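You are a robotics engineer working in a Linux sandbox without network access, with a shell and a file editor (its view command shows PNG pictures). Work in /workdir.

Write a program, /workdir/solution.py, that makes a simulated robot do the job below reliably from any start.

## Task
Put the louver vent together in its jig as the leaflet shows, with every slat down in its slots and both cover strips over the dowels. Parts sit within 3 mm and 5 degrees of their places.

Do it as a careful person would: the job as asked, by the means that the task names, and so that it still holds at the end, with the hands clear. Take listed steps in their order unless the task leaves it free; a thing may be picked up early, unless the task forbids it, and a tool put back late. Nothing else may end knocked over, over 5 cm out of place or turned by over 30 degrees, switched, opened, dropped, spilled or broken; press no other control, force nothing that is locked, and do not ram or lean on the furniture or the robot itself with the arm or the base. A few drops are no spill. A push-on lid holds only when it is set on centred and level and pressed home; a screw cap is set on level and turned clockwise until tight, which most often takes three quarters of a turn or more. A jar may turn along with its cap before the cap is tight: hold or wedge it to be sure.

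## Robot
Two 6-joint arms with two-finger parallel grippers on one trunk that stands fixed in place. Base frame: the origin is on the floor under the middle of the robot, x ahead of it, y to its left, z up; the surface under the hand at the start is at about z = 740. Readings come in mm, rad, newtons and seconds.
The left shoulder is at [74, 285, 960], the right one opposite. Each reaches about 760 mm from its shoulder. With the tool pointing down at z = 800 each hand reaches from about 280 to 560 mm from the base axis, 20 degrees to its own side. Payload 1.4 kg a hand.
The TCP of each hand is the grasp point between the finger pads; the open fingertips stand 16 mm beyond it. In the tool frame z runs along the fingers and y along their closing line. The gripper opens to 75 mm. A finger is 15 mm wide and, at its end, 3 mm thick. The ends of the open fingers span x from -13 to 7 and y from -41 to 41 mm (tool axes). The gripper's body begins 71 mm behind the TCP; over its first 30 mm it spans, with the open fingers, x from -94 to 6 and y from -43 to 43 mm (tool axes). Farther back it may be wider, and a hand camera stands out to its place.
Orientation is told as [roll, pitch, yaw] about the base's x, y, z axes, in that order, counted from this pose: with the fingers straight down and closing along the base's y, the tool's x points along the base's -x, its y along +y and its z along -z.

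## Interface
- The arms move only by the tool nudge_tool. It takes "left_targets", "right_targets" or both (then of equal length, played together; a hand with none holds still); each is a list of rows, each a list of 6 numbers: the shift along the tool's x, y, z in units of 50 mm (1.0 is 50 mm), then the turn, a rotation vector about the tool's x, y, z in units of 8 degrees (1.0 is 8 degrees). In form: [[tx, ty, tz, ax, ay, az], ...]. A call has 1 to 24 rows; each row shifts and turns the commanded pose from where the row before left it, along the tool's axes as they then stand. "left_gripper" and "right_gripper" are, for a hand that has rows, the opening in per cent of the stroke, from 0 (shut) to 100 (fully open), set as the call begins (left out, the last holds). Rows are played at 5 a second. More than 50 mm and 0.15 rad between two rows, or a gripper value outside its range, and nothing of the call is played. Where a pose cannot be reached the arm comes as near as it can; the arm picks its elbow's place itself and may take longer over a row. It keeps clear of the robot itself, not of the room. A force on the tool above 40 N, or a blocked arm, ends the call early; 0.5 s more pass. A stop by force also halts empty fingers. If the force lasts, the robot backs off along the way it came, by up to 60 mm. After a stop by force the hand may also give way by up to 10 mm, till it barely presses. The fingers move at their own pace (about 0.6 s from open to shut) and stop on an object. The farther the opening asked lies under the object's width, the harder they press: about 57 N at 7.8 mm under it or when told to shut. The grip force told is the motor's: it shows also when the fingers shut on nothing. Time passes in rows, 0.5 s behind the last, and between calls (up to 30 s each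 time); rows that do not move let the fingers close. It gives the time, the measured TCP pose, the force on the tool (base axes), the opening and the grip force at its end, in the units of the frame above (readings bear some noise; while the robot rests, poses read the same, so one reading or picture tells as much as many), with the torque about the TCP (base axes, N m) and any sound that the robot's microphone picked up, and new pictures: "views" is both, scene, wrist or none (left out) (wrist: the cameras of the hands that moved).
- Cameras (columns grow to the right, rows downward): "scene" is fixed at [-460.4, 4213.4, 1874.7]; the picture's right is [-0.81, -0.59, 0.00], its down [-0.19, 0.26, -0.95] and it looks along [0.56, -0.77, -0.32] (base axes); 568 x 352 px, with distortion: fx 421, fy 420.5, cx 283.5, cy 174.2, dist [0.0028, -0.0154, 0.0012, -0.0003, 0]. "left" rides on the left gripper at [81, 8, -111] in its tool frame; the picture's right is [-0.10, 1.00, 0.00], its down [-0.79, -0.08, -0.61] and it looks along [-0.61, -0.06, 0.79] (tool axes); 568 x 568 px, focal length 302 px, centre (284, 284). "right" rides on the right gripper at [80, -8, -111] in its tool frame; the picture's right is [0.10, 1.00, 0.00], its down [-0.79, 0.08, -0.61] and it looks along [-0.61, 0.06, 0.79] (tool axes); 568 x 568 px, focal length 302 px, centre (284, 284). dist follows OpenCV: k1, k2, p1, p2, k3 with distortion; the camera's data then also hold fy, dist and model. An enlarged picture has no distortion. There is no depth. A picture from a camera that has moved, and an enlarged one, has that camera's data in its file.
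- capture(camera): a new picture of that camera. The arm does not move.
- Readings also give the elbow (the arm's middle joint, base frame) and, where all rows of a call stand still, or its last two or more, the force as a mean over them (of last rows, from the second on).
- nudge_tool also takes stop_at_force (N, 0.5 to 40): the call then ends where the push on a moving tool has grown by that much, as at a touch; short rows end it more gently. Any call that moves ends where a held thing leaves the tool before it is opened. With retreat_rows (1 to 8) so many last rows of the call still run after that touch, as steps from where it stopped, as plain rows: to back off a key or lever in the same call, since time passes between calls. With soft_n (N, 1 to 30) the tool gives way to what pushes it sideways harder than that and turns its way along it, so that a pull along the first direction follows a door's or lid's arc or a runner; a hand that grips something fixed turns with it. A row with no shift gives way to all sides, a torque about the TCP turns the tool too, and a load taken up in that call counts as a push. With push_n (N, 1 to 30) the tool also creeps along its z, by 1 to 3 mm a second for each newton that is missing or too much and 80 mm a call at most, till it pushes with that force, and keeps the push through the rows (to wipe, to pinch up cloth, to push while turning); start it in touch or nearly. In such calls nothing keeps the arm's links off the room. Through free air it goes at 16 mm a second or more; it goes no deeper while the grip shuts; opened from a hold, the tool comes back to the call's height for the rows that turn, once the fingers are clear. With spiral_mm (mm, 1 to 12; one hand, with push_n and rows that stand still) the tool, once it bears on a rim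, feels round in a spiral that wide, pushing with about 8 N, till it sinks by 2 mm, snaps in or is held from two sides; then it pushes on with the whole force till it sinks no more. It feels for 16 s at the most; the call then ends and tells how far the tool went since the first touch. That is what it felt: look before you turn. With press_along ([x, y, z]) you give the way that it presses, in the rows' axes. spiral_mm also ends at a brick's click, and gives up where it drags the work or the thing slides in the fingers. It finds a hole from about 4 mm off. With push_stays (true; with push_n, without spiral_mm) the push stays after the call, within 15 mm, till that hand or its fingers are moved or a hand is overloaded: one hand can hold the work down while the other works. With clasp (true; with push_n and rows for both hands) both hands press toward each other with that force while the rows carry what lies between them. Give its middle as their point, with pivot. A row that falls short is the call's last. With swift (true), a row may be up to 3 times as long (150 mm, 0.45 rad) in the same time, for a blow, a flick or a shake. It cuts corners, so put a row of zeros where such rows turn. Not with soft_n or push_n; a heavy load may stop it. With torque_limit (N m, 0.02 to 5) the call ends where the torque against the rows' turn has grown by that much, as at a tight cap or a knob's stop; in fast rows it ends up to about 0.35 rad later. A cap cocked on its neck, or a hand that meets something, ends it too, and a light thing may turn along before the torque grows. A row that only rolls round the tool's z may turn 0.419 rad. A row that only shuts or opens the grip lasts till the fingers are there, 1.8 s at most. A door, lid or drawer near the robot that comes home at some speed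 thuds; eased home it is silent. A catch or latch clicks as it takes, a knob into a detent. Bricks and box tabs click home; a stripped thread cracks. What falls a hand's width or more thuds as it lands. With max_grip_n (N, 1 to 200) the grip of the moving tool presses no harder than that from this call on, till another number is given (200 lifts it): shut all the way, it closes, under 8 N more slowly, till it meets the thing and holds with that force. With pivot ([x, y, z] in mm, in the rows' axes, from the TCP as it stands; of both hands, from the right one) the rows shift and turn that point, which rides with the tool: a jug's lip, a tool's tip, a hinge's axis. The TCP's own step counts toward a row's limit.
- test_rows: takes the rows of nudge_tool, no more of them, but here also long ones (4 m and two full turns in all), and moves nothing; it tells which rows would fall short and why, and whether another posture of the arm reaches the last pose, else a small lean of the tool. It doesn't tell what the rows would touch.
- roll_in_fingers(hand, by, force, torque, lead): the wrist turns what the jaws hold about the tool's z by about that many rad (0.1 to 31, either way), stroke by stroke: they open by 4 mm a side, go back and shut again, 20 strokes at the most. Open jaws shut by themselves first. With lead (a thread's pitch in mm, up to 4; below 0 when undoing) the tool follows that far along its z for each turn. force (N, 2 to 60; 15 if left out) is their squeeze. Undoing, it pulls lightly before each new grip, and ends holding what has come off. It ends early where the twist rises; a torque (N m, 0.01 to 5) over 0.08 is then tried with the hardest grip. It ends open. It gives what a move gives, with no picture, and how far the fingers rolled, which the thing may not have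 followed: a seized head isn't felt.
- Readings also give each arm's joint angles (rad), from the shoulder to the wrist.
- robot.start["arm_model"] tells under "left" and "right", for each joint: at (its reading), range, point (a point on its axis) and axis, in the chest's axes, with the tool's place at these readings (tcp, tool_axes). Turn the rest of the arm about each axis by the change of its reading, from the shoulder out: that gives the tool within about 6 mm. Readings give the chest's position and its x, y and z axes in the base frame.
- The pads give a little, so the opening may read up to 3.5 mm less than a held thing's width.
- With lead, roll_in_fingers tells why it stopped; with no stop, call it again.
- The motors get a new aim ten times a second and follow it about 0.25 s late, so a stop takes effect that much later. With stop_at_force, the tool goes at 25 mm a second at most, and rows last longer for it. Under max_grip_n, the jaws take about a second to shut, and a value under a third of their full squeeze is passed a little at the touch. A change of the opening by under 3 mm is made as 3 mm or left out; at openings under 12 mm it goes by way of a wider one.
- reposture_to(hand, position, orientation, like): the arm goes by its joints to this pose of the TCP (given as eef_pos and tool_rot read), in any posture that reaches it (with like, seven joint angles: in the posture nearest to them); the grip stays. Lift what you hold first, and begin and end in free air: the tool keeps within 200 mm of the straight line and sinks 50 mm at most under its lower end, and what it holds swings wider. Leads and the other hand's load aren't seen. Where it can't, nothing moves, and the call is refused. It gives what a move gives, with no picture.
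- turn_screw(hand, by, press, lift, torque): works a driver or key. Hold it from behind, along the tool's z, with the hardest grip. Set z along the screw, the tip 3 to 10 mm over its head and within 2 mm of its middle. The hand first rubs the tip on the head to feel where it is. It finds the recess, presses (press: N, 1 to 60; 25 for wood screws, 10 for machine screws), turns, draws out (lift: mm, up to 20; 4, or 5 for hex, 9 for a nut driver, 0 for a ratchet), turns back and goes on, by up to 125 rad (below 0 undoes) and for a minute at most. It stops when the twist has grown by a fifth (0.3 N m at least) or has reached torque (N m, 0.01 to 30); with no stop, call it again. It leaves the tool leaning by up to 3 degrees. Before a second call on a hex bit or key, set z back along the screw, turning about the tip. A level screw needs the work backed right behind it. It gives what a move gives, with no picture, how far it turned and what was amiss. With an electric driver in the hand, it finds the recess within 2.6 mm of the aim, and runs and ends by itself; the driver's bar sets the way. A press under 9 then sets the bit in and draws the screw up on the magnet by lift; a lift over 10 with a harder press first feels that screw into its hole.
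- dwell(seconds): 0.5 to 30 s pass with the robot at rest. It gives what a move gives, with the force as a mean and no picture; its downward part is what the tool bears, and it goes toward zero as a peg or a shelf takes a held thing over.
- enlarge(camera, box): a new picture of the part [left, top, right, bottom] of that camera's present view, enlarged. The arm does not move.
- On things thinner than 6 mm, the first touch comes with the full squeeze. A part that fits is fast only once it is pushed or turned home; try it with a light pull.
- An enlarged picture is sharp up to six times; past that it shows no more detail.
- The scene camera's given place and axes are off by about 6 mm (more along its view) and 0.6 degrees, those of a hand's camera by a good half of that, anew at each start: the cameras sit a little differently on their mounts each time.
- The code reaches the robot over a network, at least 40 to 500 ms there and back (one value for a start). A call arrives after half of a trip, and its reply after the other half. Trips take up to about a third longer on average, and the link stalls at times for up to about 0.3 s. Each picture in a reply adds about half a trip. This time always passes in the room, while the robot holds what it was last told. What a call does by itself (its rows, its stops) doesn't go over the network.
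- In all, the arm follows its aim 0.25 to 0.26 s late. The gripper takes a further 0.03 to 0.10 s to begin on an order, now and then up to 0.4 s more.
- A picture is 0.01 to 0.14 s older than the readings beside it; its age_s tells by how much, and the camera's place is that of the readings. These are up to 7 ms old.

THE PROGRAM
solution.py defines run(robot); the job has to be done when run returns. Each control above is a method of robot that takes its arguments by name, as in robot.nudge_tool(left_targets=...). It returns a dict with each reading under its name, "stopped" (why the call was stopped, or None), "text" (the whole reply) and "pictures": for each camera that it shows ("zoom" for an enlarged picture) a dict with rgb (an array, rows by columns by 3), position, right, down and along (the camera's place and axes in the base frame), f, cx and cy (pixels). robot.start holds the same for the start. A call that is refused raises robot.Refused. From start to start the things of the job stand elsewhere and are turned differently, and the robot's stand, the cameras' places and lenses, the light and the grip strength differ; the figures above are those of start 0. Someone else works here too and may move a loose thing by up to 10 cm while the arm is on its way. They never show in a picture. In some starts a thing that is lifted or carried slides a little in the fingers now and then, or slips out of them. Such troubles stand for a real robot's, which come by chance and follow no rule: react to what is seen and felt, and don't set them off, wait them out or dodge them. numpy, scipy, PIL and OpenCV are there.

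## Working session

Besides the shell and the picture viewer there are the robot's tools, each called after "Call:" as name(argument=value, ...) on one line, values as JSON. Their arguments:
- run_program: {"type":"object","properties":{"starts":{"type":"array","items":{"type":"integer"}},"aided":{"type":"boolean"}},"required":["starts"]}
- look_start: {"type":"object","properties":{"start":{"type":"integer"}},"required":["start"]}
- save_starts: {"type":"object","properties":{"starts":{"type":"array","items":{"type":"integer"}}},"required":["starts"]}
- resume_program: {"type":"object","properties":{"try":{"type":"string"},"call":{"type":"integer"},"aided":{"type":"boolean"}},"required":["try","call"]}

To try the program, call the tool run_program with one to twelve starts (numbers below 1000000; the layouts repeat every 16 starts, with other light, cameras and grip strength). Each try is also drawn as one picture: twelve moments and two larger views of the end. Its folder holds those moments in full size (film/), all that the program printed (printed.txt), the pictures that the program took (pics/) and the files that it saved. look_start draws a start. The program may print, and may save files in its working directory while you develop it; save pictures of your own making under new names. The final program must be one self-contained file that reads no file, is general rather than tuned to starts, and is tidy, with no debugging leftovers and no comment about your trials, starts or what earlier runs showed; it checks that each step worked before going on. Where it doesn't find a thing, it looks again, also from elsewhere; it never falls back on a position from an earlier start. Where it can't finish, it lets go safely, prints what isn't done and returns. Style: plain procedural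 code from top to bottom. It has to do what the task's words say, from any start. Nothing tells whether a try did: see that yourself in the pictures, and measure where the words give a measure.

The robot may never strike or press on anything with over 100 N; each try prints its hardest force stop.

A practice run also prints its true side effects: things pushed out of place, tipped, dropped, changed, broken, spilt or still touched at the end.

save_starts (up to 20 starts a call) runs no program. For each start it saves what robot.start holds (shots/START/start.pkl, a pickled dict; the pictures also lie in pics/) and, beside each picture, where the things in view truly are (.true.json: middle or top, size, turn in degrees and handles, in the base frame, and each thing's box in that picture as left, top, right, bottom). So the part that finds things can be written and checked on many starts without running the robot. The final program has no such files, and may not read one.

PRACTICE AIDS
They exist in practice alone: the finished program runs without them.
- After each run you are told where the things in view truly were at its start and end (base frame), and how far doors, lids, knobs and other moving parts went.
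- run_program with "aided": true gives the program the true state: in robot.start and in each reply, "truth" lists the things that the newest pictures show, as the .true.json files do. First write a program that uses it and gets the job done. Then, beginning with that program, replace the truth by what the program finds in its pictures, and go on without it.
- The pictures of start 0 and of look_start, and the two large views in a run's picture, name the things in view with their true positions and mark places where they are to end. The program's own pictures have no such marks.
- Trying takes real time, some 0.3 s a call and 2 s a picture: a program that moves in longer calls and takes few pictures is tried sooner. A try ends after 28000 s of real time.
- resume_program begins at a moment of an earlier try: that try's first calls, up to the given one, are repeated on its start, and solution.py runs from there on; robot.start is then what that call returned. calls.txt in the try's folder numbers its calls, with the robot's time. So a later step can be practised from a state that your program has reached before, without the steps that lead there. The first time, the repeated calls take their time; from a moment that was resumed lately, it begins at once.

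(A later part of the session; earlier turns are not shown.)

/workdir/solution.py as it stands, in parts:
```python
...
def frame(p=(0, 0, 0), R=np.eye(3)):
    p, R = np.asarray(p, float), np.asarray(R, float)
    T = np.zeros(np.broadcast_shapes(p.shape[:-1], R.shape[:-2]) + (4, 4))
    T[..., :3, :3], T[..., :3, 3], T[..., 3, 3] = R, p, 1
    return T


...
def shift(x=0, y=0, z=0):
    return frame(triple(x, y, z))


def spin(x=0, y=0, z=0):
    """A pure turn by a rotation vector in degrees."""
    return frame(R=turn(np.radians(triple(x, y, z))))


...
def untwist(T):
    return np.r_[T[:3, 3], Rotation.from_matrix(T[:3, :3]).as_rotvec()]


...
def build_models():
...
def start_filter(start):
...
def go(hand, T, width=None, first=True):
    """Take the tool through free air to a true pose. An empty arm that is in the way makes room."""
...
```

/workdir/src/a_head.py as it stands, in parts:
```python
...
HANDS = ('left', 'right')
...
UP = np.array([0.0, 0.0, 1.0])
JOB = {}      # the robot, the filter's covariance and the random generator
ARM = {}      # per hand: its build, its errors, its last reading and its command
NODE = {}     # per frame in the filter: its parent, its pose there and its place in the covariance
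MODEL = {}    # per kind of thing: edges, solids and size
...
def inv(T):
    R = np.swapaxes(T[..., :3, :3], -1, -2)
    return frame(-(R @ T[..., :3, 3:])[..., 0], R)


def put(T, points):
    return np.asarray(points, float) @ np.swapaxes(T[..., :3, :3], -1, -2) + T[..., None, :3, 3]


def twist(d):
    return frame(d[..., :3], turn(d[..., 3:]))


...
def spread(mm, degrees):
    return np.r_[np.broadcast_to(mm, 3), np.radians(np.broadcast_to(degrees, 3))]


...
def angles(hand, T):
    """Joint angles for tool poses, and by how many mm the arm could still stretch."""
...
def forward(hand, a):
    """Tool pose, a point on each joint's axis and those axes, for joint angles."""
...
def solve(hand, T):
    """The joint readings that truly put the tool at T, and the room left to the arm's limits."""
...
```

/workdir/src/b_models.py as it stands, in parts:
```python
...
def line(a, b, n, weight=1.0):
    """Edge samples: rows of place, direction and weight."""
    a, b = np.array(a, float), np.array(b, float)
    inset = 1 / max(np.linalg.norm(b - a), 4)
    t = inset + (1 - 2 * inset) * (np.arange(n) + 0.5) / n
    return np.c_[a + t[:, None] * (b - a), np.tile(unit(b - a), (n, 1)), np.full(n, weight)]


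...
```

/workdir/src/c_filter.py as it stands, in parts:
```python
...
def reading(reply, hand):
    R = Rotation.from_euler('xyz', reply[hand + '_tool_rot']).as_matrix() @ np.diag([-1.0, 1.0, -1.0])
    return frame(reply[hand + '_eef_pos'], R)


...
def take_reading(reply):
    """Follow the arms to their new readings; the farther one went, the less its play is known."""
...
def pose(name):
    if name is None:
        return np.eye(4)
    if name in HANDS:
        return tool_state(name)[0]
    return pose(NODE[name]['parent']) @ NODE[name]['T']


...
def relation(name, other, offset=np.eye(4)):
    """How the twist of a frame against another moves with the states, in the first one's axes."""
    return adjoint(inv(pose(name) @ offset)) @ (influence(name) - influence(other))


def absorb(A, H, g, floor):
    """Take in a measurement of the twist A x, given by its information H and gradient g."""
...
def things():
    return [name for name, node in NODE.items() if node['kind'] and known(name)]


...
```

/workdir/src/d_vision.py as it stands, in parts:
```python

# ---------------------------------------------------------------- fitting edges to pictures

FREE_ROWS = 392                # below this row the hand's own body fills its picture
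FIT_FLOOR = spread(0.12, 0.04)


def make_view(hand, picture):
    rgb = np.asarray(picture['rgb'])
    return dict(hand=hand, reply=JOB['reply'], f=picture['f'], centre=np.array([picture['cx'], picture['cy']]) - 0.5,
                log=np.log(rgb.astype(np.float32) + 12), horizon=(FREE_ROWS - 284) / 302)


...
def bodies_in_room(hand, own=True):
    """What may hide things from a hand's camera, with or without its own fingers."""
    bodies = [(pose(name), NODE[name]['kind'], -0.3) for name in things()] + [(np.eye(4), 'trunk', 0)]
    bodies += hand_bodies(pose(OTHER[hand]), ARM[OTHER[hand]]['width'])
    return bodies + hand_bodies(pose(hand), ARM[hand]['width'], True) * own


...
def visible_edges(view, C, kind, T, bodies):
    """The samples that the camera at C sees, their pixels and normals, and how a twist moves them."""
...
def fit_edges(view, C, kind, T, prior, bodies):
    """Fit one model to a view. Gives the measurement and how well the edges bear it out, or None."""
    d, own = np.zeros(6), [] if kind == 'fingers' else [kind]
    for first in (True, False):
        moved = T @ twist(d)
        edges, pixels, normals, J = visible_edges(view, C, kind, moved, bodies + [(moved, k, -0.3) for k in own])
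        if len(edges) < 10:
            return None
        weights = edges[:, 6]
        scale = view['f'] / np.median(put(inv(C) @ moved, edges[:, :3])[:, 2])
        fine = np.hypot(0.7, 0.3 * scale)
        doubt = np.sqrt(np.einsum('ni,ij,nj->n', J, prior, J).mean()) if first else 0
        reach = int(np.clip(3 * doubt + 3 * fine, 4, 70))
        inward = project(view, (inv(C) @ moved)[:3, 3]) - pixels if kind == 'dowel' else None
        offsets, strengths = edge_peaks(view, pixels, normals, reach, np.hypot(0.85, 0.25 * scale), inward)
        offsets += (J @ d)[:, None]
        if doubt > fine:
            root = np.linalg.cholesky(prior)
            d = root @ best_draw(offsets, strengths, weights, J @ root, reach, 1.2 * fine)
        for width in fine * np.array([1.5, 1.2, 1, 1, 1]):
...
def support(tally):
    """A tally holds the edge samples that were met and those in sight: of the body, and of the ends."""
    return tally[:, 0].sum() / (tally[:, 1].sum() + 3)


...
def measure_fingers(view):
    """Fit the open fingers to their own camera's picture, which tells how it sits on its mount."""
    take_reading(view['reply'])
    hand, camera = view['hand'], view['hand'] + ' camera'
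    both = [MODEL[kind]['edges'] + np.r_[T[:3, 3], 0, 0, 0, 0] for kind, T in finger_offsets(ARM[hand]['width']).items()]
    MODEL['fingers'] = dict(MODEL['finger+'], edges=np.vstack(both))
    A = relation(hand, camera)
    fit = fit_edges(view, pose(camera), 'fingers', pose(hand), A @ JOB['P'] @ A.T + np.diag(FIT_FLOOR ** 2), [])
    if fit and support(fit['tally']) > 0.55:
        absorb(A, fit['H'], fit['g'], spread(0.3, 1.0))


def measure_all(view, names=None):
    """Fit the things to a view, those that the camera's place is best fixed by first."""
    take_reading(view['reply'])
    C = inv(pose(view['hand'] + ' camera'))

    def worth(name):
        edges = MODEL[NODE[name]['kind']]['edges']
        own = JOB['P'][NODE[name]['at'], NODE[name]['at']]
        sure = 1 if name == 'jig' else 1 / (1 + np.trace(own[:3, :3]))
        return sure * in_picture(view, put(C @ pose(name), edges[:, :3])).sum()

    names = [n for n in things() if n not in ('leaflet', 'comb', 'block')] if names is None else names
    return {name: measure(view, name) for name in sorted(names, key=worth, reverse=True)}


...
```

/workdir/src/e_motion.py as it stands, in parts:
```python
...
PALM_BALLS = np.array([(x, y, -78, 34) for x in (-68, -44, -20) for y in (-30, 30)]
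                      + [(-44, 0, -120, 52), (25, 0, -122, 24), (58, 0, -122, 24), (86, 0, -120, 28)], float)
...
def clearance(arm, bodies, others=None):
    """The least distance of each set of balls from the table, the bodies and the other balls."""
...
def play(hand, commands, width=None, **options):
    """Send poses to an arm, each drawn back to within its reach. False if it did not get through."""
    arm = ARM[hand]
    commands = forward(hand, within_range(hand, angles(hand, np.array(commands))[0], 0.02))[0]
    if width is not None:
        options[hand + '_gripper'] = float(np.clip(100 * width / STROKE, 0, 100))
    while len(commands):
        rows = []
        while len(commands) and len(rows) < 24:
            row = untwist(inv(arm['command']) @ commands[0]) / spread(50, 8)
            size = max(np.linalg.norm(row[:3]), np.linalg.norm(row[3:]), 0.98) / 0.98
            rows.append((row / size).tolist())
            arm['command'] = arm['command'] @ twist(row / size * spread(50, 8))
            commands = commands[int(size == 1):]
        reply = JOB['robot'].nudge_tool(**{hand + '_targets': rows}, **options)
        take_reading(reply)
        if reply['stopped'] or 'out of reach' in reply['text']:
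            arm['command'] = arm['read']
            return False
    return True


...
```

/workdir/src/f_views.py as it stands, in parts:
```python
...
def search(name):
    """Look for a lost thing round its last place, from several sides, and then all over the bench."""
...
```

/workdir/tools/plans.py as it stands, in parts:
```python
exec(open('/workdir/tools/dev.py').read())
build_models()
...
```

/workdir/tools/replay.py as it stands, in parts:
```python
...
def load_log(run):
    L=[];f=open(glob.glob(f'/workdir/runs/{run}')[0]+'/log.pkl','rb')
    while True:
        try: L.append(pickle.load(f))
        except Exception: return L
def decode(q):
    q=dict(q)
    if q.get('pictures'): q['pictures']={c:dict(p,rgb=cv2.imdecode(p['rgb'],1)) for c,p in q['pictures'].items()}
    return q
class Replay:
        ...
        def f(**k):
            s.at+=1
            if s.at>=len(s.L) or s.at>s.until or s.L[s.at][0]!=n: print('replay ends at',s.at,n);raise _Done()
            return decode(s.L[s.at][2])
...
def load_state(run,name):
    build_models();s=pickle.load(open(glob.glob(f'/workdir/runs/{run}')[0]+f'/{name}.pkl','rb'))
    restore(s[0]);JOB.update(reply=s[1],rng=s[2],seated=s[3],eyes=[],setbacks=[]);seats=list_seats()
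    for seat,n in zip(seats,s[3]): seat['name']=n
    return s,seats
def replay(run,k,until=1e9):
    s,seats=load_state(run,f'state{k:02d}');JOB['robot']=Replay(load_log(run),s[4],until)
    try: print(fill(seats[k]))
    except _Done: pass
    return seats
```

View /workdir/view/a.jpg

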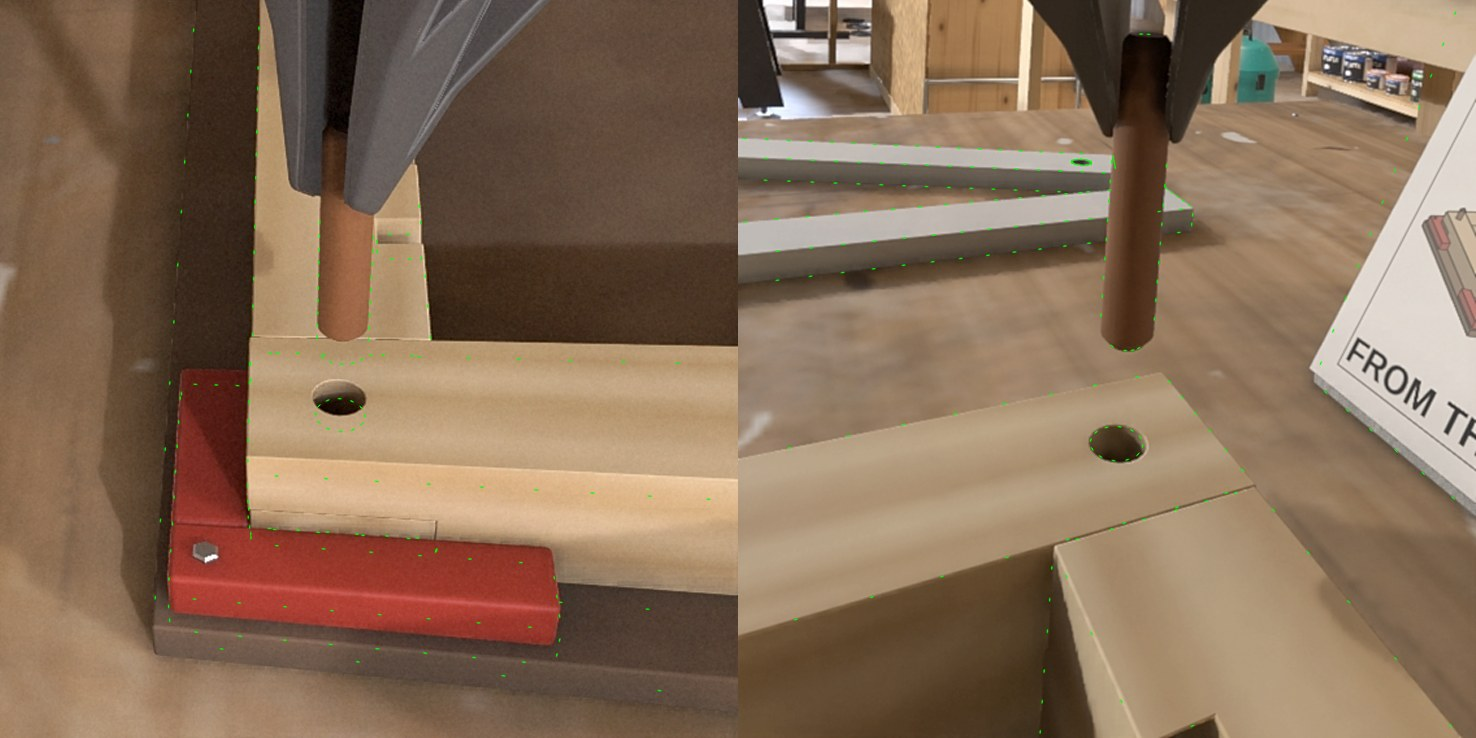

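```bash
cd /workdir && python3 - <<'EOF'
p='src/d_vision.py';s=open(p).read()
s=s.replace("d, own = np.zeros(6), [] if kind == 'fingers' else [kind]","d, own = np.zeros(6), [kind] * ('solids' in MODEL[kind])")
s=s.replace("    MODEL['fingers'] = dict(MODEL['finger+'], edges=np.vstack(both))\n","    MODEL['fingers'] = dict(edges=np.vstack(both), half=MODEL['finger+']['half'])\n")
s=s.replace('''def measure_all(view''','''def register(view, names):
    """Fit things that stand still to a view all at once, which finds the camera's place even if it is far off."""
    take_reading(view['reply'])
    hand, camera = view['hand'], view['hand'] + ' camera'
    C, bodies, rows = pose(camera), bodies_in_room(view['hand']), []
    for name in names:
        kind, T = NODE[name]['kind'], inv(pose('jig')) @ pose(name)
        edges = visible_edges(view, C, kind, pose(name), bodies)[0]
        rows.append(np.c_[put(T, edges[:, :3]), edges[:, 3:6] @ T[:3, :3].T, edges[:, 6] * min(0.6, 70 / (len(edges) + 1))])
    MODEL['room'] = dict(edges=np.vstack(rows), half=MODEL['jig']['half'])
    A, play = relation('jig', camera), NODE[hand + ' play']['at']
    root = A[:, play] * SURPRISE
    fit = fit_edges(view, C, 'room', pose('jig'), A @ JOB['P'] @ A.T + root @ root.T, [])
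    if fit and support(fit['tally']) > 0.4:
        surprise = np.linalg.solve(A[:, play], fit['twist'])
        JOB['P'][play, play] += np.outer(surprise, surprise) / 2
        absorb(A, fit['H'] / 4, fit['g'] / 4, FIT_FLOOR)
    return fit


def measure_all(view''')
s=s.replace("FIT_FLOOR = spread(0.12, 0.04)\n","FIT_FLOOR = spread(0.12, 0.04)\nSURPRISE = spread(2.5, 0.5)    # how far an arm may stand from its error model in a new kind of posture\n")
open(p,'w').write(s)
EOF
cat > /tmp/t1.py <<'EOF'
exec(open('/workdir/tools/dev.py').read());exec(open('/workdir/tools/replay.py').read())
out=[]
for run,states in (('011_start8',range(5)),('011_start1',range(3)),('011_start14',range(3)),('011_start3',[1,2])):
  L=load_log(run)
  for k in states:
    s,seats=load_state(run,f'state{k:02d}')
    try: end=pickle.load(open(f'/workdir/runs/{run}/state{k+1:02d}.pkl','rb'))[4]
    except Exception: end=min(len(L)-1,s[4]+70)
    for n in NODE:
        if NODE[n]['kind']==seats[k]['kind'] and n not in JOB['seated']: NODE[n]['known']=False
    for i in range(s[4]+1,end+1):
        n,kw,q=L[i]
        if n in('nudge_tool','dwell'): take_reading(q)
        if n=='capture':
            h=kw['camera'];v=make_view(h,decode(q)['pictures'][h]);names=[n for n in things() if n not in('leaflet','comb','block') and NODE[n]['kind']!='dowel']
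            C=pose(h+' camera');A=relation('jig',h+' camera');P=A@JOB['P']@A.T;t=time.time();f=register(v,names);t=time.time()-t
            if f:
                e,uv,nn,J=visible_edges(v,C,'room',pose('jig'),[]);z=put(inv(C)@pose('jig'),e[:,:3])[:,2]/v['f']
                mm=np.sqrt(((J@f['twist']*z)**2).mean());sd=np.sqrt((np.einsum('ni,ij,nj->n',J,P,J)*z**2).mean())
                out.append((mm,sd,support(f['tally']),t))
                if mm>1.6 or support(f['tally'])<.5: print(run[4:],i,h[0],np.degrees(ARM[h]['angles']).round(),'w',ARM[h]['width'],'mm %.1f sd %.1f sup %.2f n %d'%(mm,sd,support(f['tally']),len(e)))
            measure_all(v,names)
out=np.array(out);print(len(out),np.percentile(out,[10,50,90],axis=0))
EOF
python3 /tmp/t1.py
```

```text
start8 61 r [ 36. -97. 126.  17.  15.  35.] w 0.0 mm 7.1 sd 3.6 sup 0.55 n 665
start8 102 r [  91. -111.  124.   45.  -30.   52.] w 0.0 mm 1.3 sd 2.1 sup 0.45 n 564
start8 104 l [-49. -76. 113.  41. -10.  41.] w 37.7 mm 1.2 sd 1.5 sup 0.47 n 268
start8 110 r [  91. -111.  124.   45.  -30.   52.] w 0.0 mm 0.5 sd 0.5 sup 0.45 n 488
start8 114 r [  91. -111.  124.   45.  -30.   52.] w 0.0 mm 0.5 sd 0.5 sup 0.46 n 616
start8 120 l [  6. -96.  97.  93. -32.  89.] w 0.0 mm 1.8 sd 1.9 sup 0.65 n 858
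start8 124 l [-73. -98.  79.  90.  19.  99.] w 0.0 mm 3.8 sd 2.0 sup 0.75 n 1180
start8 137 r [ 64. -42.  53.  80.   0. -26.] w 37.7 mm 1.1 sd 0.9 sup 0.45 n 163
start8 172 r [-11. -46.  66.  77.  44. -97.] w 57.7 mm 3.1 sd 2.1 sup 0.65 n 793
start8 176 r [-10. -47.  63.  72.  25. -46.] w 57.7 mm 1.7 sd 1.6 sup 0.67 n 604
start8 186 r [-11. -46.  68.  75.  43. -97.] w 37.7 mm 4.5 sd 1.6 sup 0.37 n 724
start8 197 l [-41. -35.  37.  54. -35.  54.] w 0.0 mm 2.5 sd 1.3 sup 0.83 n 409
start8 206 r [-12. -31.  40.  53.  37. -48.] w 58.5 mm 1.8 sd 2.5 sup 0.55 n 56
start8 220 r [-12. -29.  40.  54.  35. -48.] w 37.7 mm 14.0 sd 2.5 sup 0.58 n 55
start8 236 l [-30. -71. 130. -53. -41.  44.] w 57.7 mm 3.0 sd 1.7 sup 0.84 n 406
start8 253 r [ 54. -81. 103.  25.  13.  14.] w 0.0 mm 1.7 sd 1.5 sup 0.64 n 524
start8 295 l [-54. -97. 123.  19.  -3.  19.] w 0.0 mm 2.9 sd 1.2 sup 0.61 n 749
start8 320 r [-36. -77. 107.  47.  42. -70.] w 29.6 mm 2.3 sd 1.8 sup 0.65 n 658
start8 341 l [ 12. -59.  49.  79. -12.  79.] w 0.0 mm 2.6 sd 1.4 sup 0.73 n 247
start8 344 r [ 51. -22.  21.  47.   6.  -6.] w 8.5 mm 2.5 sd 1.5 sup 0.68 n 279
start8 367 l [ 18. -50.  67.  84. -43. -66.] w 47.4 mm 0.8 sd 1.1 sup 0.49 n 196
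start8 377 l [ 18. -50.  67.  83. -44. -66.] w 47.4 mm 0.4 sd 0.2 sup 0.50 n 200
start1 62 r [   8.  -71.   83.   61.   37. -104.] w 0.0 mm 3.6 sd 2.6 sup 0.68 n 507
start1 65 l [-29. -38.  52.  74. -11.  61.] w 37.5 mm 1.8 sd 1.3 sup 0.40 n 141
start1 103 r [  56. -127.  137.   42.   10.   35.] w 0.0 mm 3.6 sd 2.7 sup 0.48 n 604
start1 106 l [-51. -61.  94.  62.  -1.  40.] w 37.5 mm 0.7 sd 1.4 sup 0.48 n 132
start1 113 r [  56. -127.  137.   42.   10.   35.] w 0.0 mm 0.2 sd 0.4 sup 0.48 n 535
start1 118 r [  56. -127.  137.   42.   10.   35.] w 0.0 mm 0.5 sd 0.4 sup 0.49 n 623
start1 147 l [-52. -33.  37.  41. -11. -24.] w 0.0 mm 3.8 sd 1.7 sup 0.75 n 73
start1 157 r [-26. -60.  89.  61.  46. -87.] w 58.8 mm 3.2 sd 2.0 sup 0.59 n 762
start1 170 r [-26. -59.  90.  60.  44. -88.] w 37.5 mm 2.7 sd 1.7 sup 0.49 n 804
start1 187 l [-16. -72. 121. -20. -64.  43.] w 57.4 mm 2.8 sd 1.9 sup 0.74 n 510
start14 61 r [ 17. -85. 110.  25.  32.   5.] w 0.0 mm 3.6 sd 2.8 sup 0.65 n 508
start14 63 l [-35. -35.  48.  76.  -1.  56.] w 37.4 mm 1.0 sd 1.3 sup 0.41 n 59
start14 106 l [-53. -66. 101.  54.  -1.  37.] w 37.4 mm 0.6 sd 1.4 sup 0.49 n 111
start14 165 r [ -2. -34.  47.  40.  31. -35.] w 58.4 mm 2.5 sd 2.4 sup 0.52 n 57
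start14 181 r [ -2. -33.  47.  43.  30. -35.] w 37.4 mm 1.7 sd 2.4 sup 0.60 n 56
start3 317 r [ 72. -80. 102.  47. -42.  23.] w 0.0 mm 2.0 sd 1.9 sup 0.55 n 990
start3 342 r [-23. -49.  67.  62.   3. -21.] w 57.7 mm 2.1 sd 1.2 sup 0.68 n 121
start3 357 l [-48. -86. 110.  28.  -7.  18.] w 0.0 mm 2.0 sd 1.2 sup 0.76 n 708
113 [[0.25 0.24 0.49 0.01]
 [0.85 1.12 0.65 0.02]
 [2.85 2.06 0.75 0.04]]
```

```bash
cd /workdir && cat > /tmp/t1.py <<'EOF'
exec(open('/workdir/tools/dev.py').read());exec(open('/workdir/tools/replay.py').read())
for run in ('011_start8','011_start1','011_start3'):
    load_state(run,'state00');L=load_log(run);cmd={h:reading(L[0][2],h) for h in HANDS};D={h:[] for h in HANDS}
    for n,k,q in L[1:]:
        if n!='nudge_tool':continue
        h='left' if 'left_targets' in k else 'right'
        if q['stopped'] or 'out of reach' in q['text']: cmd[h]=reading(q,h);continue
        for r in k[h+'_targets']: cmd[h]=cmd[h]@twist(np.array(r)*spread(50,8))
        T=reading(q,h);a=angles(h,T)[0];_,P,ax=forward(h,a)
        F=np.array(q[h+'_wrist_force']);M=np.array(q[h+'_ft_torque'])
        tau=((np.cross((T[:3,3]-P)/1000,F)+M)*ax).sum(1)
        if np.abs(k[h+'_targets'][-1]).max()<.05: D[h].append(np.r_[angles(h,cmd[h])[0]-a,tau])
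    for h in HANDS:
        d=np.array(D[h]);print(run,h,len(d),'K',np.array([np.polyfit(d[:,i],d[:,6+i],1)[0] for i in range(6)]).round(),'r',np.array([np.corrcoef(d[:,i],d[:,6+i])[0,1] for i in range(6)]),'sd',np.degrees(d[:,:6].std(0)))
load_state('011_start8','state00');L=load_log('011_start8')
for i in range(349,359): print(i,L[i][2].get('right_wrist_force'),L[i][2].get('right_eef_pos'))
C=[('left',(-24,-97,144,3,12,-13)),('left',(-7,-98,147,5,19,-20)),('right',(61,-130,132,47,-4,1)),('right',(-14,-140,124,93,33,-44)),('right',(30,-118,126,69,4,-14)),('right',(34,-135,118,92,1,-2))]
def selfc(h,a):
    T,P,_=forward(h,a);B=put(T,PALM_BALLS[:,:3]);col=ARM[h]['base']+np.outer(np.linspace(846,960,9),UP);up=np.linspace(P[1],P[2],15)
    return [int((cdist(B,S)-PALM_BALLS[:,3:]).min()) for S in (col,up)]+[int(clearance(np.c_[B,PALM_BALLS[:,3]],[(np.eye(4),'trunk')]))]
for h,a in C: print(selfc(h,np.radians(a)))
ok=[]
for run in ('011_start8','011_start1','011_start3','011_start14'):
    for n,k,q in load_log(run)[1:]:
        if n=='nudge_tool' and 'out of' not in q['text']:
            for h in HANDS: a=angles(h,reading(q,h))[0];ok.append(selfc(h,a)+np.degrees(a).round().astype(int).tolist())
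ok=np.unique(np.array(ok),axis=0)
for k in range(3): print(ok[np.argsort(ok[:,k])[[0,3,6]]])
print(ok[np.argsort(-ok[:,5])[[0,3,6]]])
EOF
python3 /tmp/t1.py
```

```text
011_start8 left 77 K [  8. -15.  -5.  -0.  -2.   0.] r [ 0.21 -0.38 -0.18 -0.03 -0.21  0.06] sd [0.25 0.62 0.67 1.39 0.53 0.81]
011_start8 right 104 K [-21. -35.  -2.  -2. -11.  -4.] r [-0.27 -0.71 -0.1  -0.15 -0.92 -0.36] sd [0.19 1.28 1.56 1.33 1.29 0.25]
011_start1 left 51 K [-26. -41. -10.  -6.  -1.   1.] r [-0.28 -0.63 -0.22 -0.37 -0.04  0.07] sd [0.12 0.42 0.41 0.48 0.21 0.18]
011_start1 right 35 K [ -2. -34. -31. -12.  -4.  -2.] r [-0.03 -0.68 -0.5  -0.43 -0.3  -0.22] sd [0.15 0.39 0.26 0.31 0.43 0.22]
011_start3 left 140 K [  1. -20.  -3.  -1.  -7.  -6.] r [ 0.02 -0.44 -0.11 -0.06 -0.48 -0.56] sd [0.19 0.53 0.76 0.55 0.43 0.39]
011_start3 right 110 K [ 2. -7. -3. -3. -5. -0.] r [ 0.06 -0.2  -0.12 -0.14 -0.21 -0.04] sd [0.31 0.5  0.71 0.61 0.27 0.5 ]
349 [-0.9, -0.2, -0.4] [460.5, 214.3, 844.1]
350 [-5.1, -4.5, 6.2] [464.5, 217.0, 839.7]
351 [-1.4, -2.2, 5.9] [467.6, 226.1, 837.9]
352 [-4.1, -5.1, 5.3] [469.3, 227.6, 836.4]
353 [-1.8, -0.2, 4.1] [471.9, 230.8, 834.8]
354 [0.4, 0.5, 3.3] [471.2, 231.7, 835.0]
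355 [-4.0, -1.4, 3.0] [473.9, 232.3, 833.4]
356 [-2.6, -1.6, 2.6] [473.4, 232.4, 833.3]
357 [0.9, 1.0, 3.4] [472.4, 233.1, 833.7]
358 [0.9, 1.8, 4.1] [472.3, 233.1, 833.6]
[116, 131, 33]
[102, 126, 33]
[56, 37, 209]
[50, 34, 252]
[48, 30, 220]
[84, 22, 283]
[[  57   38  208   61 -130  132   47   -4    1]
 [  75   59  242   -5 -135  127   83   23  -74]
 [  93   76  187   30 -110  124   91  -48   88]]
[[  85   25  282   32 -133  118   92    3   -6]
 [ 103   58  261   76 -107  109   89  -27   24]
 [  74   60  210   46 -124  132   50   15   23]]
[[386 146   0  15 -10  31  79  67  36]
 [186 182  11  21 -72 142  -7  41 -53]
 [378 150  21  15 -16  37  79  61  35]]
[[116 165  20  -7 -74 151 -24  19 -20]
 [102 126  32  -7 -98 147   5  19 -20]
 [148 141 130   1 -84 146 -51 -69 -40]]
```

```bash
cd /workdir && cat > /tmp/t1.py <<'EOF'
exec(open('/workdir/tools/dev.py').read());exec(open('/workdir/tools/replay.py').read())
import re
def selfc(h,a):
    T,P,_=forward(h,a);B=put(T,PALM_BALLS[:,:3]);col=ARM[h]['base']+np.outer(np.linspace(846,960,9),UP);up=np.linspace(P[1],P[2],15)
    return [int((cdist(B,S)-PALM_BALLS[:,3:]).min()) for S in (col,up)]+[int(clearance(np.c_[B,PALM_BALLS[:,3]],[(np.eye(4),'trunk')]))]+np.degrees(a).round().astype(int).tolist()+B[-1].round().astype(int).tolist()
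ok=[]
for run in ('011_start8','011_start1','011_start3','011_start14'):
    load_state(run,'state00');L=load_log(run);cmd={h:reading(L[0][2],h) for h in HANDS}
    for n,k,q in L[1:]:
        if n!='nudge_tool':continue
        h='left' if 'left_targets' in k else 'right';C=[]
        for r in k[h+'_targets']: cmd[h]=cmd[h]@twist(np.array(r)*spread(50,8));C.append(cmd[h])
        if 'out of reach' in q['text']:
            j=int(re.search(r'row (\d+)',q['text'])[1])-1;print(selfc(h,angles(h,C[j])[0]));C=C[:j]
        ok+=[selfc(h,angles(h,c)[0]) for c in C[::2]]
        if q['stopped'] or 'out of reach' in q['text']: cmd[h]=reading(q,h)
ok=np.unique(np.array(ok),axis=0)
for k in range(3): print(ok[np.argsort(ok[:,k])[[0,2,4,8]]])
EOF
python3 /tmp/t1.py
```

```text
[109, 129, 27, -23, -97, 145, 2, 13, -14, 177, 229, 855]
[103, 126, 34, -6, -98, 147, 5, 18, -20, 184, 260, 853]
[47, 32, 248, -14, -141, 125, 93, 33, -44, 51, -349, 1017]
[49, 27, 224, 33, -117, 125, 70, 2, -8, 112, -287, 1016]
[42, 21, 221, 35, -120, 127, 70, 1, -9, 106, -292, 1012]
[48, 27, 225, 34, -119, 125, 70, 3, -11, 112, -293, 1016]
[46, 26, 229, 32, -121, 126, 70, 4, -12, 110, -297, 1016]
[77, 18, 278, 37, -138, 120, 91, 0, 3, 36, -311, 1062]
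[53, 33, 206, 63, -131, 133, 47, -5, 0, 99, -230, 974]
[[  49   31  222   31 -118  126   69    4  -14  118 -298 1012]
 [  51   31  224   32 -118  125   70    4  -13  117 -296 1014]
 [  52   39  250  -13 -140  124   93   33  -47   59 -355 1018]
 [  61   46  219   25 -118  126   69    8  -25  133 -320 1007]]
[[  80   20  279   35 -136  119   91    1   -2   44 -314 1067]
 [  88   30  281   30 -131  117   92    4  -11   63 -322 1074]
 [  49   31  222   31 -118  126   69    4  -14  118 -298 1012]
 [  75   32  261   44 -121  117   83   -8    5   79 -276 1059]]
[[ 377  154  -48   16   -6   32   78   59   35  421 -116  867]
 [ 377  153  -39   16   -7   33   79   59   35  421 -116  877]
 [ 377  152  -28   16   -9   34   79   59   35  421 -117  887]
 [ 377  150   -5   16  -12   36   81   59   35  421 -117  910]]
```

```bash
cd /workdir && cat src/*.py > solution.py && cat >> solution.py <<'EOF'
import pickle
def run(robot):
    JOB.update(robot=robot, seated=[]);build_models();start_filter(robot.start);out=[];rng=np.random.default_rng(int(abs(robot.start['left_eef_pos'][0])*10))
    go('left',shift(330,450,950)@spin(y=180))
    hand='right';go(hand,shift(380,-300,900)@spin(y=180));n=9000
    T=frame(rng.uniform((150,-480,765),(380,-60,980),(n,3)))@spin(*rng.normal(0,22,(2,n)))@spin(z=rng.uniform(-130,130,n))@spin(y=180)
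    a,room=solve(hand,T);P=put(T,PALM_BALLS[:,:3]);d=(np.linalg.norm(P-(60,-300,846),axis=2)-PALM_BALLS[:,3]).min(1)
    k=np.flatnonzero((room>0)&(d<170)&(np.abs(a[:,5])<1.9))[:700]
    for i in k:
        row=untwist(inv(ARM[hand]['command'])@T[i])/spread(50,8)
        q=robot.test_rows(right_targets=[row.tolist()]);out.append((T[i],q['text']))
    pickle.dump(out,open('out.pkl','wb'));print(len(out))
EOF
```

```text
(no output)
```

Call:
run_program(starts=[14,8], aided=true)

```text
start 14: the program ran to its end; ended at 74 s after 703 calls; force stops 0; side effects: none; picture: runs/012_start14/film.png
truly, at the start (base frame, mm): slotted stile middle [361.0, 310.0, 759.0], turned -4.0 degrees; short rail middle [458.0, -300.0, 759.0], turned -91.0 degrees; cover strip middle [377.0, 443.0, 746.0], turned -1.0 degrees; slotted stile middle [390.0, 379.0, 759.0], turned -1.0 degrees; short rail middle [635.0, -261.0, 759.0], turned -118.0 degrees; cover strip middle [421.0, 541.0, 746.0], turned -167.0 degrees; louver slat middle [200.0, -233.0, 766.0], turned 178.0 degrees; louver slat middle [228.0, -235.0, 766.0], turned 176.0 degrees; louver slat middle [256.0, -237.0, 766.0], turned 176.0 degrees; louver slat middle [284.0, -239.0, 766.0], turned 178.0 degrees; louver slat middle [312.0, -241.0, 766.0], turned 178.0 degrees; louver slat middle [340.0, -243.0, 766.0], turned 176.0 degrees; louver slat middle [368.0, -245.0, 766.0], turned 178.0 degrees; louver slat middle [396.0, -247.0, 766.0], turned 178.0 degrees; dowel middle [235.0, -383.0, 774.0], turned -93.0 degrees; dowel middle [280.0, -385.0, 774.0], turned -93.0 degrees
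truly, at the end (base frame, mm): slotted stile middle [361.0, 310.0, 759.0], turned -4.0 degrees; short rail middle [458.0, -300.0, 759.0], turned -91.0 degrees; cover strip middle [377.0, 443.0, 746.0], turned -1.0 degrees; slotted stile middle [390.0, 379.0, 759.0], turned -1.0 degrees; short rail middle [635.0, -261.0, 759.0], turned -118.0 degrees; cover strip middle [421.0, 541.0, 746.0], turned -167.0 degrees; louver slat middle [200.0, -233.0, 766.0], turned 178.0 degrees; louver slat middle [228.0, -235.0, 766.0], turned 176.0 degrees; louver slat middle [256.0, -237.0, 766.0], turned 176.0 degrees; louver slat middle [284.0, -239.0, 766.0], turned 178.0 degrees; louver slat middle [312.0, -241.0, 766.0], turned 178.0 degrees; louver slat middle [340.0, -243.0, 766.0], turned 176.0 degrees; louver slat middle [368.0, -245.0, 766.0], turned 178.0 degrees; louver slat middle [396.0, -247.0, 766.0], turned 178.0 degrees; dowel middle [325.0, -387.0, 774.0], turned -93.0 degrees; dowel middle [370.0, -389.0, 774.0], turned -93.0 degrees
700

start 8: the program ran to its end; ended at 346 s after 703 calls; force stops 0; side effects: none; picture: runs/012_start8/film.png
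truly, at the start (base frame, mm): slotted stile middle [526.0, 78.0, 759.0], turned -89.0 degrees; short rail middle [491.0, -271.0, 759.0], turned -95.0 degrees; cover strip middle [424.0, 434.0, 746.0], turned 0.0 degrees; slotted stile middle [366.0, 341.0, 759.0], turned -8.0 degrees; short rail middle [664.0, -325.0, 759.0], turned 46.0 degrees; cover strip middle [424.0, 551.0, 746.0], turned -20.0 degrees; louver slat middle [197.0, -249.0, 766.0], turned 90.0 degrees; louver slat middle [225.0, -248.0, 766.0], turned 90.0 degrees; louver slat middle [253.0, -246.0, 766.0], turned 90.0 degrees; louver slat middle [281.0, -245.0, 766.0], turned 90.0 degrees; louver slat middle [309.0, -244.0, 766.0], turned 90.0 degrees; louver slat middle [337.0, -242.0, 766.0], turned 90.0 degrees; louver slat middle [365.0, -241.0, 766.0], turned 90.0 degrees; louver slat middle [393.0, -239.0, 766.0], turned 90.0 degrees; dowel middle [257.0, -383.0, 774.0], turned -110.0 degrees; dowel middle [299.0, -399.0, 774.0], turned -110.0 degrees
truly, at the end (base frame, mm): slotted stile middle [526.0, 78.0, 759.0], turned -89.0 degrees; short rail middle [491.0, -271.0, 759.0], turned -95.0 degrees; cover strip middle [424.0, 434.0, 746.0], turned 0.0 degrees; slotted stile middle [366.0, 341.0, 759.0], turned -8.0 degrees; short rail middle [664.0, -325.0, 759.0], turned 46.0 degrees; cover strip middle [424.0, 551.0, 746.0], turned -20.0 degrees; louver slat middle [197.0, -249.0, 766.0], turned 90.0 degrees; louver slat middle [225.0, -248.0, 766.0], turned 90.0 degrees; louver slat middle [253.0, -246.0, 766.0], turned 90.0 degrees; louver slat middle [281.0, -245.0, 766.0], turned 90.0 degrees; louver slat middle [309.0, -244.0, 766.0], turned 90.0 degrees; louver slat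 middle [337.0, -242.0, 766.0], turned 90.0 degrees; louver slat middle [365.0, -241.0, 766.0], turned 90.0 degrees; louver slat middle [393.0, -239.0, 766.0], turned 90.0 degrees; dowel middle [299.0, -399.0, 774.0], turned -110.0 degrees; dowel middle [341.0, -414.0, 774.0], turned -110.0 degrees
700
```

```bash
cd /workdir && cat > /tmp/t1.py <<'EOF'
exec(open('/workdir/tools/dev.py').read());exec(open('/workdir/tools/replay.py').read())
import re,collections
load_state('011_start8','state00')
D=sum((pickle.load(open(f'runs/012_start{s}/out.pkl','rb')) for s in (14,8)),[])
c=collections.Counter(re.sub(r'[\d.]+','#',t)[:260] for T,t in D)
for k,v in c.most_common(6): print(v,k)
T=np.array([d[0] for d in D]);bad=np.array(['body' in d[1] for d in D]);h='right'
a=angles(h,T)[0];_,P,_=forward(h,a)
import matplotlib;matplotlib.use('Agg');import matplotlib.pyplot as plt
B=put(T,PALM_BALLS[:,:3]);cam=B[:,-1]
fig,ax=plt.subplots(1,3,figsize=(15,5))
palm=np.c_[B[:,:7].reshape(-1,3),np.tile(PALM_BALLS[:7,3],len(T))].reshape(len(T),7,4)
pc=clearance(palm+(0,0,0,0),[(np.eye(4),'trunk')])
for m,col in((~bad,'g'),(bad,'r')):
    k=m&(palm[...,0].min(1)>175);ax[0].scatter(cam[k,0],cam[k,2],c=col,s=8);k&=cam[:,2]<900;ax[1].scatter(cam[k,0],cam[k,1],c=col,s=8)
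    k=m&(cam[:,0]>205);j=(palm[...,0]-palm[...,3]).argmin(1);q=palm[np.arange(len(T)),j];ax[2].scatter(q[k,0]-q[k,3],q[k,2],c=col,s=8)
plt.tight_layout();plt.savefig('view/a.png',dpi=80)
EOF
python3 /tmp/t1.py
```

```text
783 every row is in reach
307 right hand would fall short: row # (row #: the arm would meet the robot's body; short by # mm and # rad; no clear posture reaches the last pose from here)
101 right hand would fall short: row # (row #: the arm would meet the robot's body; short by # mm and # rad; no clear posture reaches the last pose from here; it does with the tool turned by [-#, #, -#] rad about the base axes)
94 right hand would fall short: row # (row #: the arm would meet the robot's body; short by # mm and # rad; no clear posture reaches the last pose from here; it does with the tool turned by [-#, #, #] rad about the base axes)
52 right hand would fall short: row # (row #: the arm would meet the robot's body; short by # mm and # rad; no clear posture reaches the last pose from here; it does with the tool turned by [#, #, #] rad about the base axes)
40 right hand would fall short: row # (row #: the arm would meet the robot's body; short by # mm and # rad; no clear posture reaches the last pose from here; it does with the tool turned by [#, #, -#] rad about the base axes)Traceback (most recent call last):
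  File "/tmp/t1.py", line 9, in <module>
    import matplotlib;matplotlib.use('Agg');import matplotlib.pyplot as plt
    ^^^^^^^^^^^^^^^^^
ModuleNotFoundError: No module named 'matplotlib'
```

```bash
cd /workdir && cat > /tmp/t1.py <<'EOF'
exec(open('/workdir/tools/dev.py').read());exec(open('/workdir/tools/replay.py').read())
from scipy.optimize import differential_evolution as de
load_state('011_start8','state00')
D=sum((pickle.load(open(f'runs/012_start{s}/out.pkl','rb')) for s in (14,8)),[])
T=np.array([d[0] for d in D]);bad=np.array(['body' in d[1] for d in D]);h='right'
a=angles(h,T)[0];_,P,_=forward(h,a)
B=put(T,PALM_BALLS[:,:3]);cam=B[:,-1]
im=np.full((450,1350,3),255,np.uint8)
pm=(B[:,:7,0]-PALM_BALLS[:7,3]);j=pm.argmin(1);q=B[np.arange(len(T)),j];pm=pm.min(1)
def dot(k,x,y,b): cv2.circle(im,(int(450*k+x),int(450-y)),2,(0,0,255) if b else (0,170,0),-1)
for i in range(len(T)):
    if pm[i]>165:
        dot(0,(cam[i,0]-20)*1.5,(cam[i,2]-780)*1.2,bad[i])
        if cam[i,2]<900: dot(1,(cam[i,0]-20)*1.5,(cam[i,1]+560)*.85,bad[i])
    if cam[i,0]>215: dot(2,(pm[i]-20)*1.5,(q[i,2]-780)*1.2,bad[i])
for k in range(3):
    for x in range(50,320,50): cv2.putText(im,str(x),(int(450*k+(x-20)*1.5),445),0,.4,0);cv2.line(im,(int(450*k+(x-20)*1.5),0),(int(450*k+(x-20)*1.5),450),(220,220,220))
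for z in range(800,1150,50): cv2.putText(im,str(z),(0,int(450-(z-780)*1.2)),0,.4,0)
for y in range(-500,0,100): cv2.putText(im,str(y),(450,int(450-(y+560)*.85)),0,.4,0)
cv2.imwrite('view/a.png',im)
EOF
python3 /tmp/t1.py
```

```text
(no output)
```

View /workdir/view/a.png

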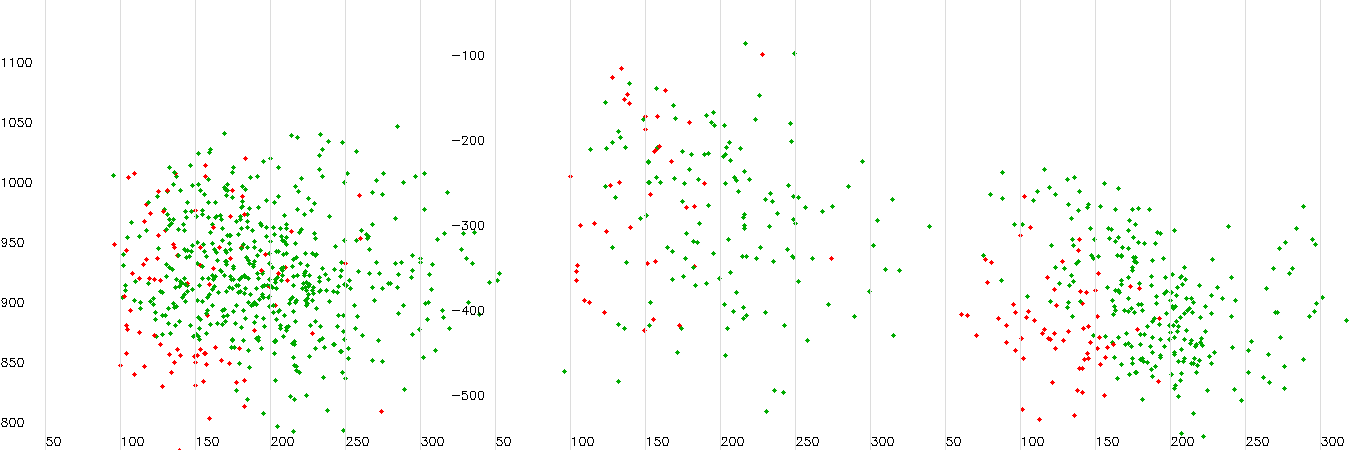

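```bash
cd /workdir && cat > /tmp/t1.py <<'EOF'
exec(open('/workdir/tools/dev.py').read());exec(open('/workdir/tools/replay.py').read())
from scipy.optimize import differential_evolution as de
load_state('011_start8','state00')
D=sum((pickle.load(open(f'runs/012_start{s}/out.pkl','rb')) for s in (14,8)),[])
T=np.array([d[0] for d in D]);bad=np.array(['body' in d[1] for d in D]);h='right'
a=angles(h,T)[0];_,P,ax=forward(h,a)
B=put(T,np.vstack([PALM_BALLS[:,:3],(0,0,0)]));R=np.r_[PALM_BALLS[:,3],35]
B=np.concatenate([B,P[:,4:5]+np.array([-45,0,45])[:,None]*ax[:,4:5],P[:,3:4]],1);R=np.r_[R,[48]*4]
up=P[:,1:2]+np.linspace(0,1,8)[:,None]*(P[:,2:3]-P[:,1:2])
dup=np.linalg.norm(B[:,:11,None]-up[:,None],axis=-1).min(2)
def cl(p):
    r=R.copy();r[7:10]+=p[4];r[10]+=p[5];r[11:]+=p[6]
    box=np.hypot(np.maximum(B[...,0]-p[0],0),np.maximum(B[...,2]-p[1],0))-r-p[7]
    col=np.hypot(np.hypot(B[...,0]-60,B[...,1]+300),np.maximum(B[...,2]-960,0))-r-p[2]
    return np.c_[box.min(1),col.min(1),(dup-r[:11]-p[3]).min(1)]
def f(p): c=cl(p).min(1);return (1/(1+np.exp(np.clip(np.where(bad,-c,c)/4,-30,30)))).sum()
r=de(f,[(80,170),(780,900),(10,100),(10,80),(-20,20),(-30,30),(-30,30),(0,50)],maxiter=60,popsize=10,seed=1,tol=1e-4);p=r.x;c=cl(p)
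print(p,r.fun,(bad&(c.min(1)>0)).sum(),(~bad&(c.min(1)<0)).sum(),(bad&(c.min(1)>10)).sum(),[(c.argmin(1)[bad]==k).sum() for k in range(3)])
for i in np.flatnonzero(bad&(c.min(1)>10))[:12]: print(np.degrees(a[i]).round(),c[i].round(),T[i,:3,3].round(),B[i,9].round())
EOF
python3 /tmp/t1.py
```

```text
[155.73 842.72  62.1   52.34 -13.93  -8.22 -30.    12.73] 162.72438650083558 59 73 15 [np.int64(453), np.int64(48), np.int64(116)]
[  40. -107.  144.   34.  -11.   71.] [12. 46. 59.] [ 214. -157.  823.] [ 102. -118.  911.]
[ -11. -120.  145.   51.   -0.  -71.] [15. 19. 21.] [ 210. -371.  847.] [ 140. -440.  957.]
[  43. -102.  138.   29.   17.  -40.] [21. 74. 81.] [ 217. -123.  833.] [ 203. -256.  896.]
[ 48. -88. 129.  59. -20. -26.] [11. 38. 31.] [ 211. -245.  845.] [ 170. -281.  983.]
[ 65. -95. 136.  19. -27.  10.] [14. 60. 73.] [230. -92. 838.] [ 118. -176.  884.]
[ 16. -94. 142.  39.  52.  62.] [10. 51. 60.] [ 174. -108.  889.] [ 138. -166. 1020.]
[ -22. -118.  147.   49.   21.  -98.] [14. 11. 16.] [ 224. -348.  830.] [ 174. -459.  913.]
[ 32. -83. 129.  57.   5. -73.] [10. 61. 68.] [ 211. -239.  807.] [ 261. -317.  922.]
[ 75. -96. 128.  43. -25. -32.] [18. 70. 64.] [ 207. -109.  869.] [ 171. -206.  974.]
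[ 73. -80. 114.  57. -41.  31.] [22. 87. 81.] [ 215. -103.  863.] [  87. -139.  926.]
[ -46. -114.  146.   47.   23.   57.] [11. 20. 26.] [ 233. -335.  856.] [ 195. -270.  983.]
[  60. -119.  147.   27.  -20.   91.] [11. 40. 57.] [200. -90. 867.] [ 71. -68. 937.]
```

```bash
cd /workdir && cat src/*.py > solution.py && cat >> solution.py <<'EOF'
import pickle
def run(robot):
    JOB.update(robot=robot, seated=[]);build_models();start_filter(robot.start);out=[]
    go('left',shift(330,450,950)@spin(y=180));hand='right'
    for yaw in (90,-90):
        go(hand,shift(300,-240,880)@spin(z=yaw)@spin(y=180),26)
        for roll,pitch,y in itertools.product((0,8,16),(-24,0,24),(-170,-240,-310)):
            lo,hi=150,262
            for _ in range(5):
                x=(lo+hi)/2;T=shift(x,y,772)@spin(y=roll)@spin(z=yaw)@spin(y=180+pitch)@shift(z=-16)
                t=robot.test_rows(right_targets=[(untwist(inv(ARM[hand]['command'])@T)/spread(50,8)).tolist()])['text']
                if 'every row' in t: hi=x
                else: lo=x;why=t
            out.append((yaw,roll,pitch,y,hi,'body' in why))
    pickle.dump(out,open('out.pkl','wb'))
EOF
```

```text
(no output)
```

Call:
run_program(starts=[14], aided=true)

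```text
start 14: the program ran to its end; ended at 45 s after 275 calls; force stops 0; side effects: none; picture: runs/013_start14/film.png
truly, at the start (base frame, mm): slotted stile middle [361.0, 310.0, 759.0], turned -4.0 degrees; short rail middle [458.0, -300.0, 759.0], turned -91.0 degrees; cover strip middle [377.0, 443.0, 746.0], turned -1.0 degrees; slotted stile middle [390.0, 379.0, 759.0], turned -1.0 degrees; short rail middle [635.0, -261.0, 759.0], turned -118.0 degrees; cover strip middle [421.0, 541.0, 746.0], turned -167.0 degrees; louver slat middle [200.0, -233.0, 766.0], turned 178.0 degrees; louver slat middle [228.0, -235.0, 766.0], turned 176.0 degrees; louver slat middle [256.0, -237.0, 766.0], turned 176.0 degrees; louver slat middle [284.0, -239.0, 766.0], turned 178.0 degrees; louver slat middle [312.0, -241.0, 766.0], turned 178.0 degrees; louver slat middle [340.0, -243.0, 766.0], turned 176.0 degrees; louver slat middle [368.0, -245.0, 766.0], turned 178.0 degrees; louver slat middle [396.0, -247.0, 766.0], turned 178.0 degrees; dowel middle [235.0, -383.0, 774.0], turned -93.0 degrees; dowel middle [280.0, -385.0, 774.0], turned -93.0 degrees
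truly, at the end (base frame, mm): slotted stile middle [361.0, 310.0, 759.0], turned -4.0 degrees; short rail middle [458.0, -300.0, 759.0], turned -91.0 degrees; cover strip middle [377.0, 443.0, 746.0], turned -1.0 degrees; slotted stile middle [390.0, 379.0, 759.0], turned -1.0 degrees; short rail middle [635.0, -261.0, 759.0], turned -118.0 degrees; cover strip middle [421.0, 541.0, 746.0], turned -167.0 degrees; louver slat middle [200.0, -233.0, 766.0], turned 178.0 degrees; louver slat middle [228.0, -235.0, 766.0], turned 176.0 degrees; louver slat middle [256.0, -237.0, 766.0], turned 176.0 degrees; louver slat middle [284.0, -239.0, 766.0], turned 178.0 degrees; louver slat middle [312.0, -241.0, 766.0], turned 178.0 degrees; louver slat middle [340.0, -243.0, 766.0], turned 176.0 degrees; louver slat middle [368.0, -245.0, 766.0], turned 178.0 degrees; louver slat middle [396.0, -247.0, 766.0], turned 178.0 degrees; dowel middle [280.0, -385.0, 774.0], turned -93.0 degrees; dowel middle [325.0, -387.0, 774.0], turned -93.0 degrees
```

```bash
cd /workdir && python3 -c "
import pickle,numpy as np
o=pickle.load(open('runs/013_start14/out.pkl','rb'))
for k in range(0,len(o),9): print(o[k][:2],[int(r[4])*(1 if r[5] else -1) for r in o[k:k+9]])
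import json,glob
for s in range(16):
    T=[]
    for f in glob.glob(f'shots/{s}/pics/*.true.json'):
        j=json.load(open(f));T+=j['things'] if isinstance(j,dict) else j
    g=lambda n:min([t.get('centre',t.get('middle'))[0] for t in T if n in t['name']] or [0])
    print(s,g('slat'),g('dowel'),end=' | ')
"
```

```text
(90, 0) [202, 202, 202, 202, 202, 202, 209, 206, 206]
(90, 8) [195, 192, 195, 192, 192, 192, 202, 199, 202]
(90, 16) [185, 185, 185, 181, 181, 181, 195, 195, 195]
(-90, 0) [-262, -248, 206, -216, 202, 202, 206, 206, 209]
(-90, 8) [-262, -213, 195, 192, 192, 192, 199, 195, 199]
(-90, 16) [-262, 185, 185, 181, 181, 181, 195, 195, 195]
0 311.0 350.0 | 1 202.0 218.0 | 2 305.0 311.0 | 3 375.0 417.0 | 4 351.0 360.0 | 5 298.0 362.0 | 6 305.0 310.0 | 7 212.0 369.0 | 8 197.0 257.0 | 9 250.0 354.0 | 10 358.0 371.0 | 11 264.0 356.0 | 12 227.0 265.0 | 13 349.0 425.0 | 14 200.0 235.0 | 15 203.0 264.0 | 
```

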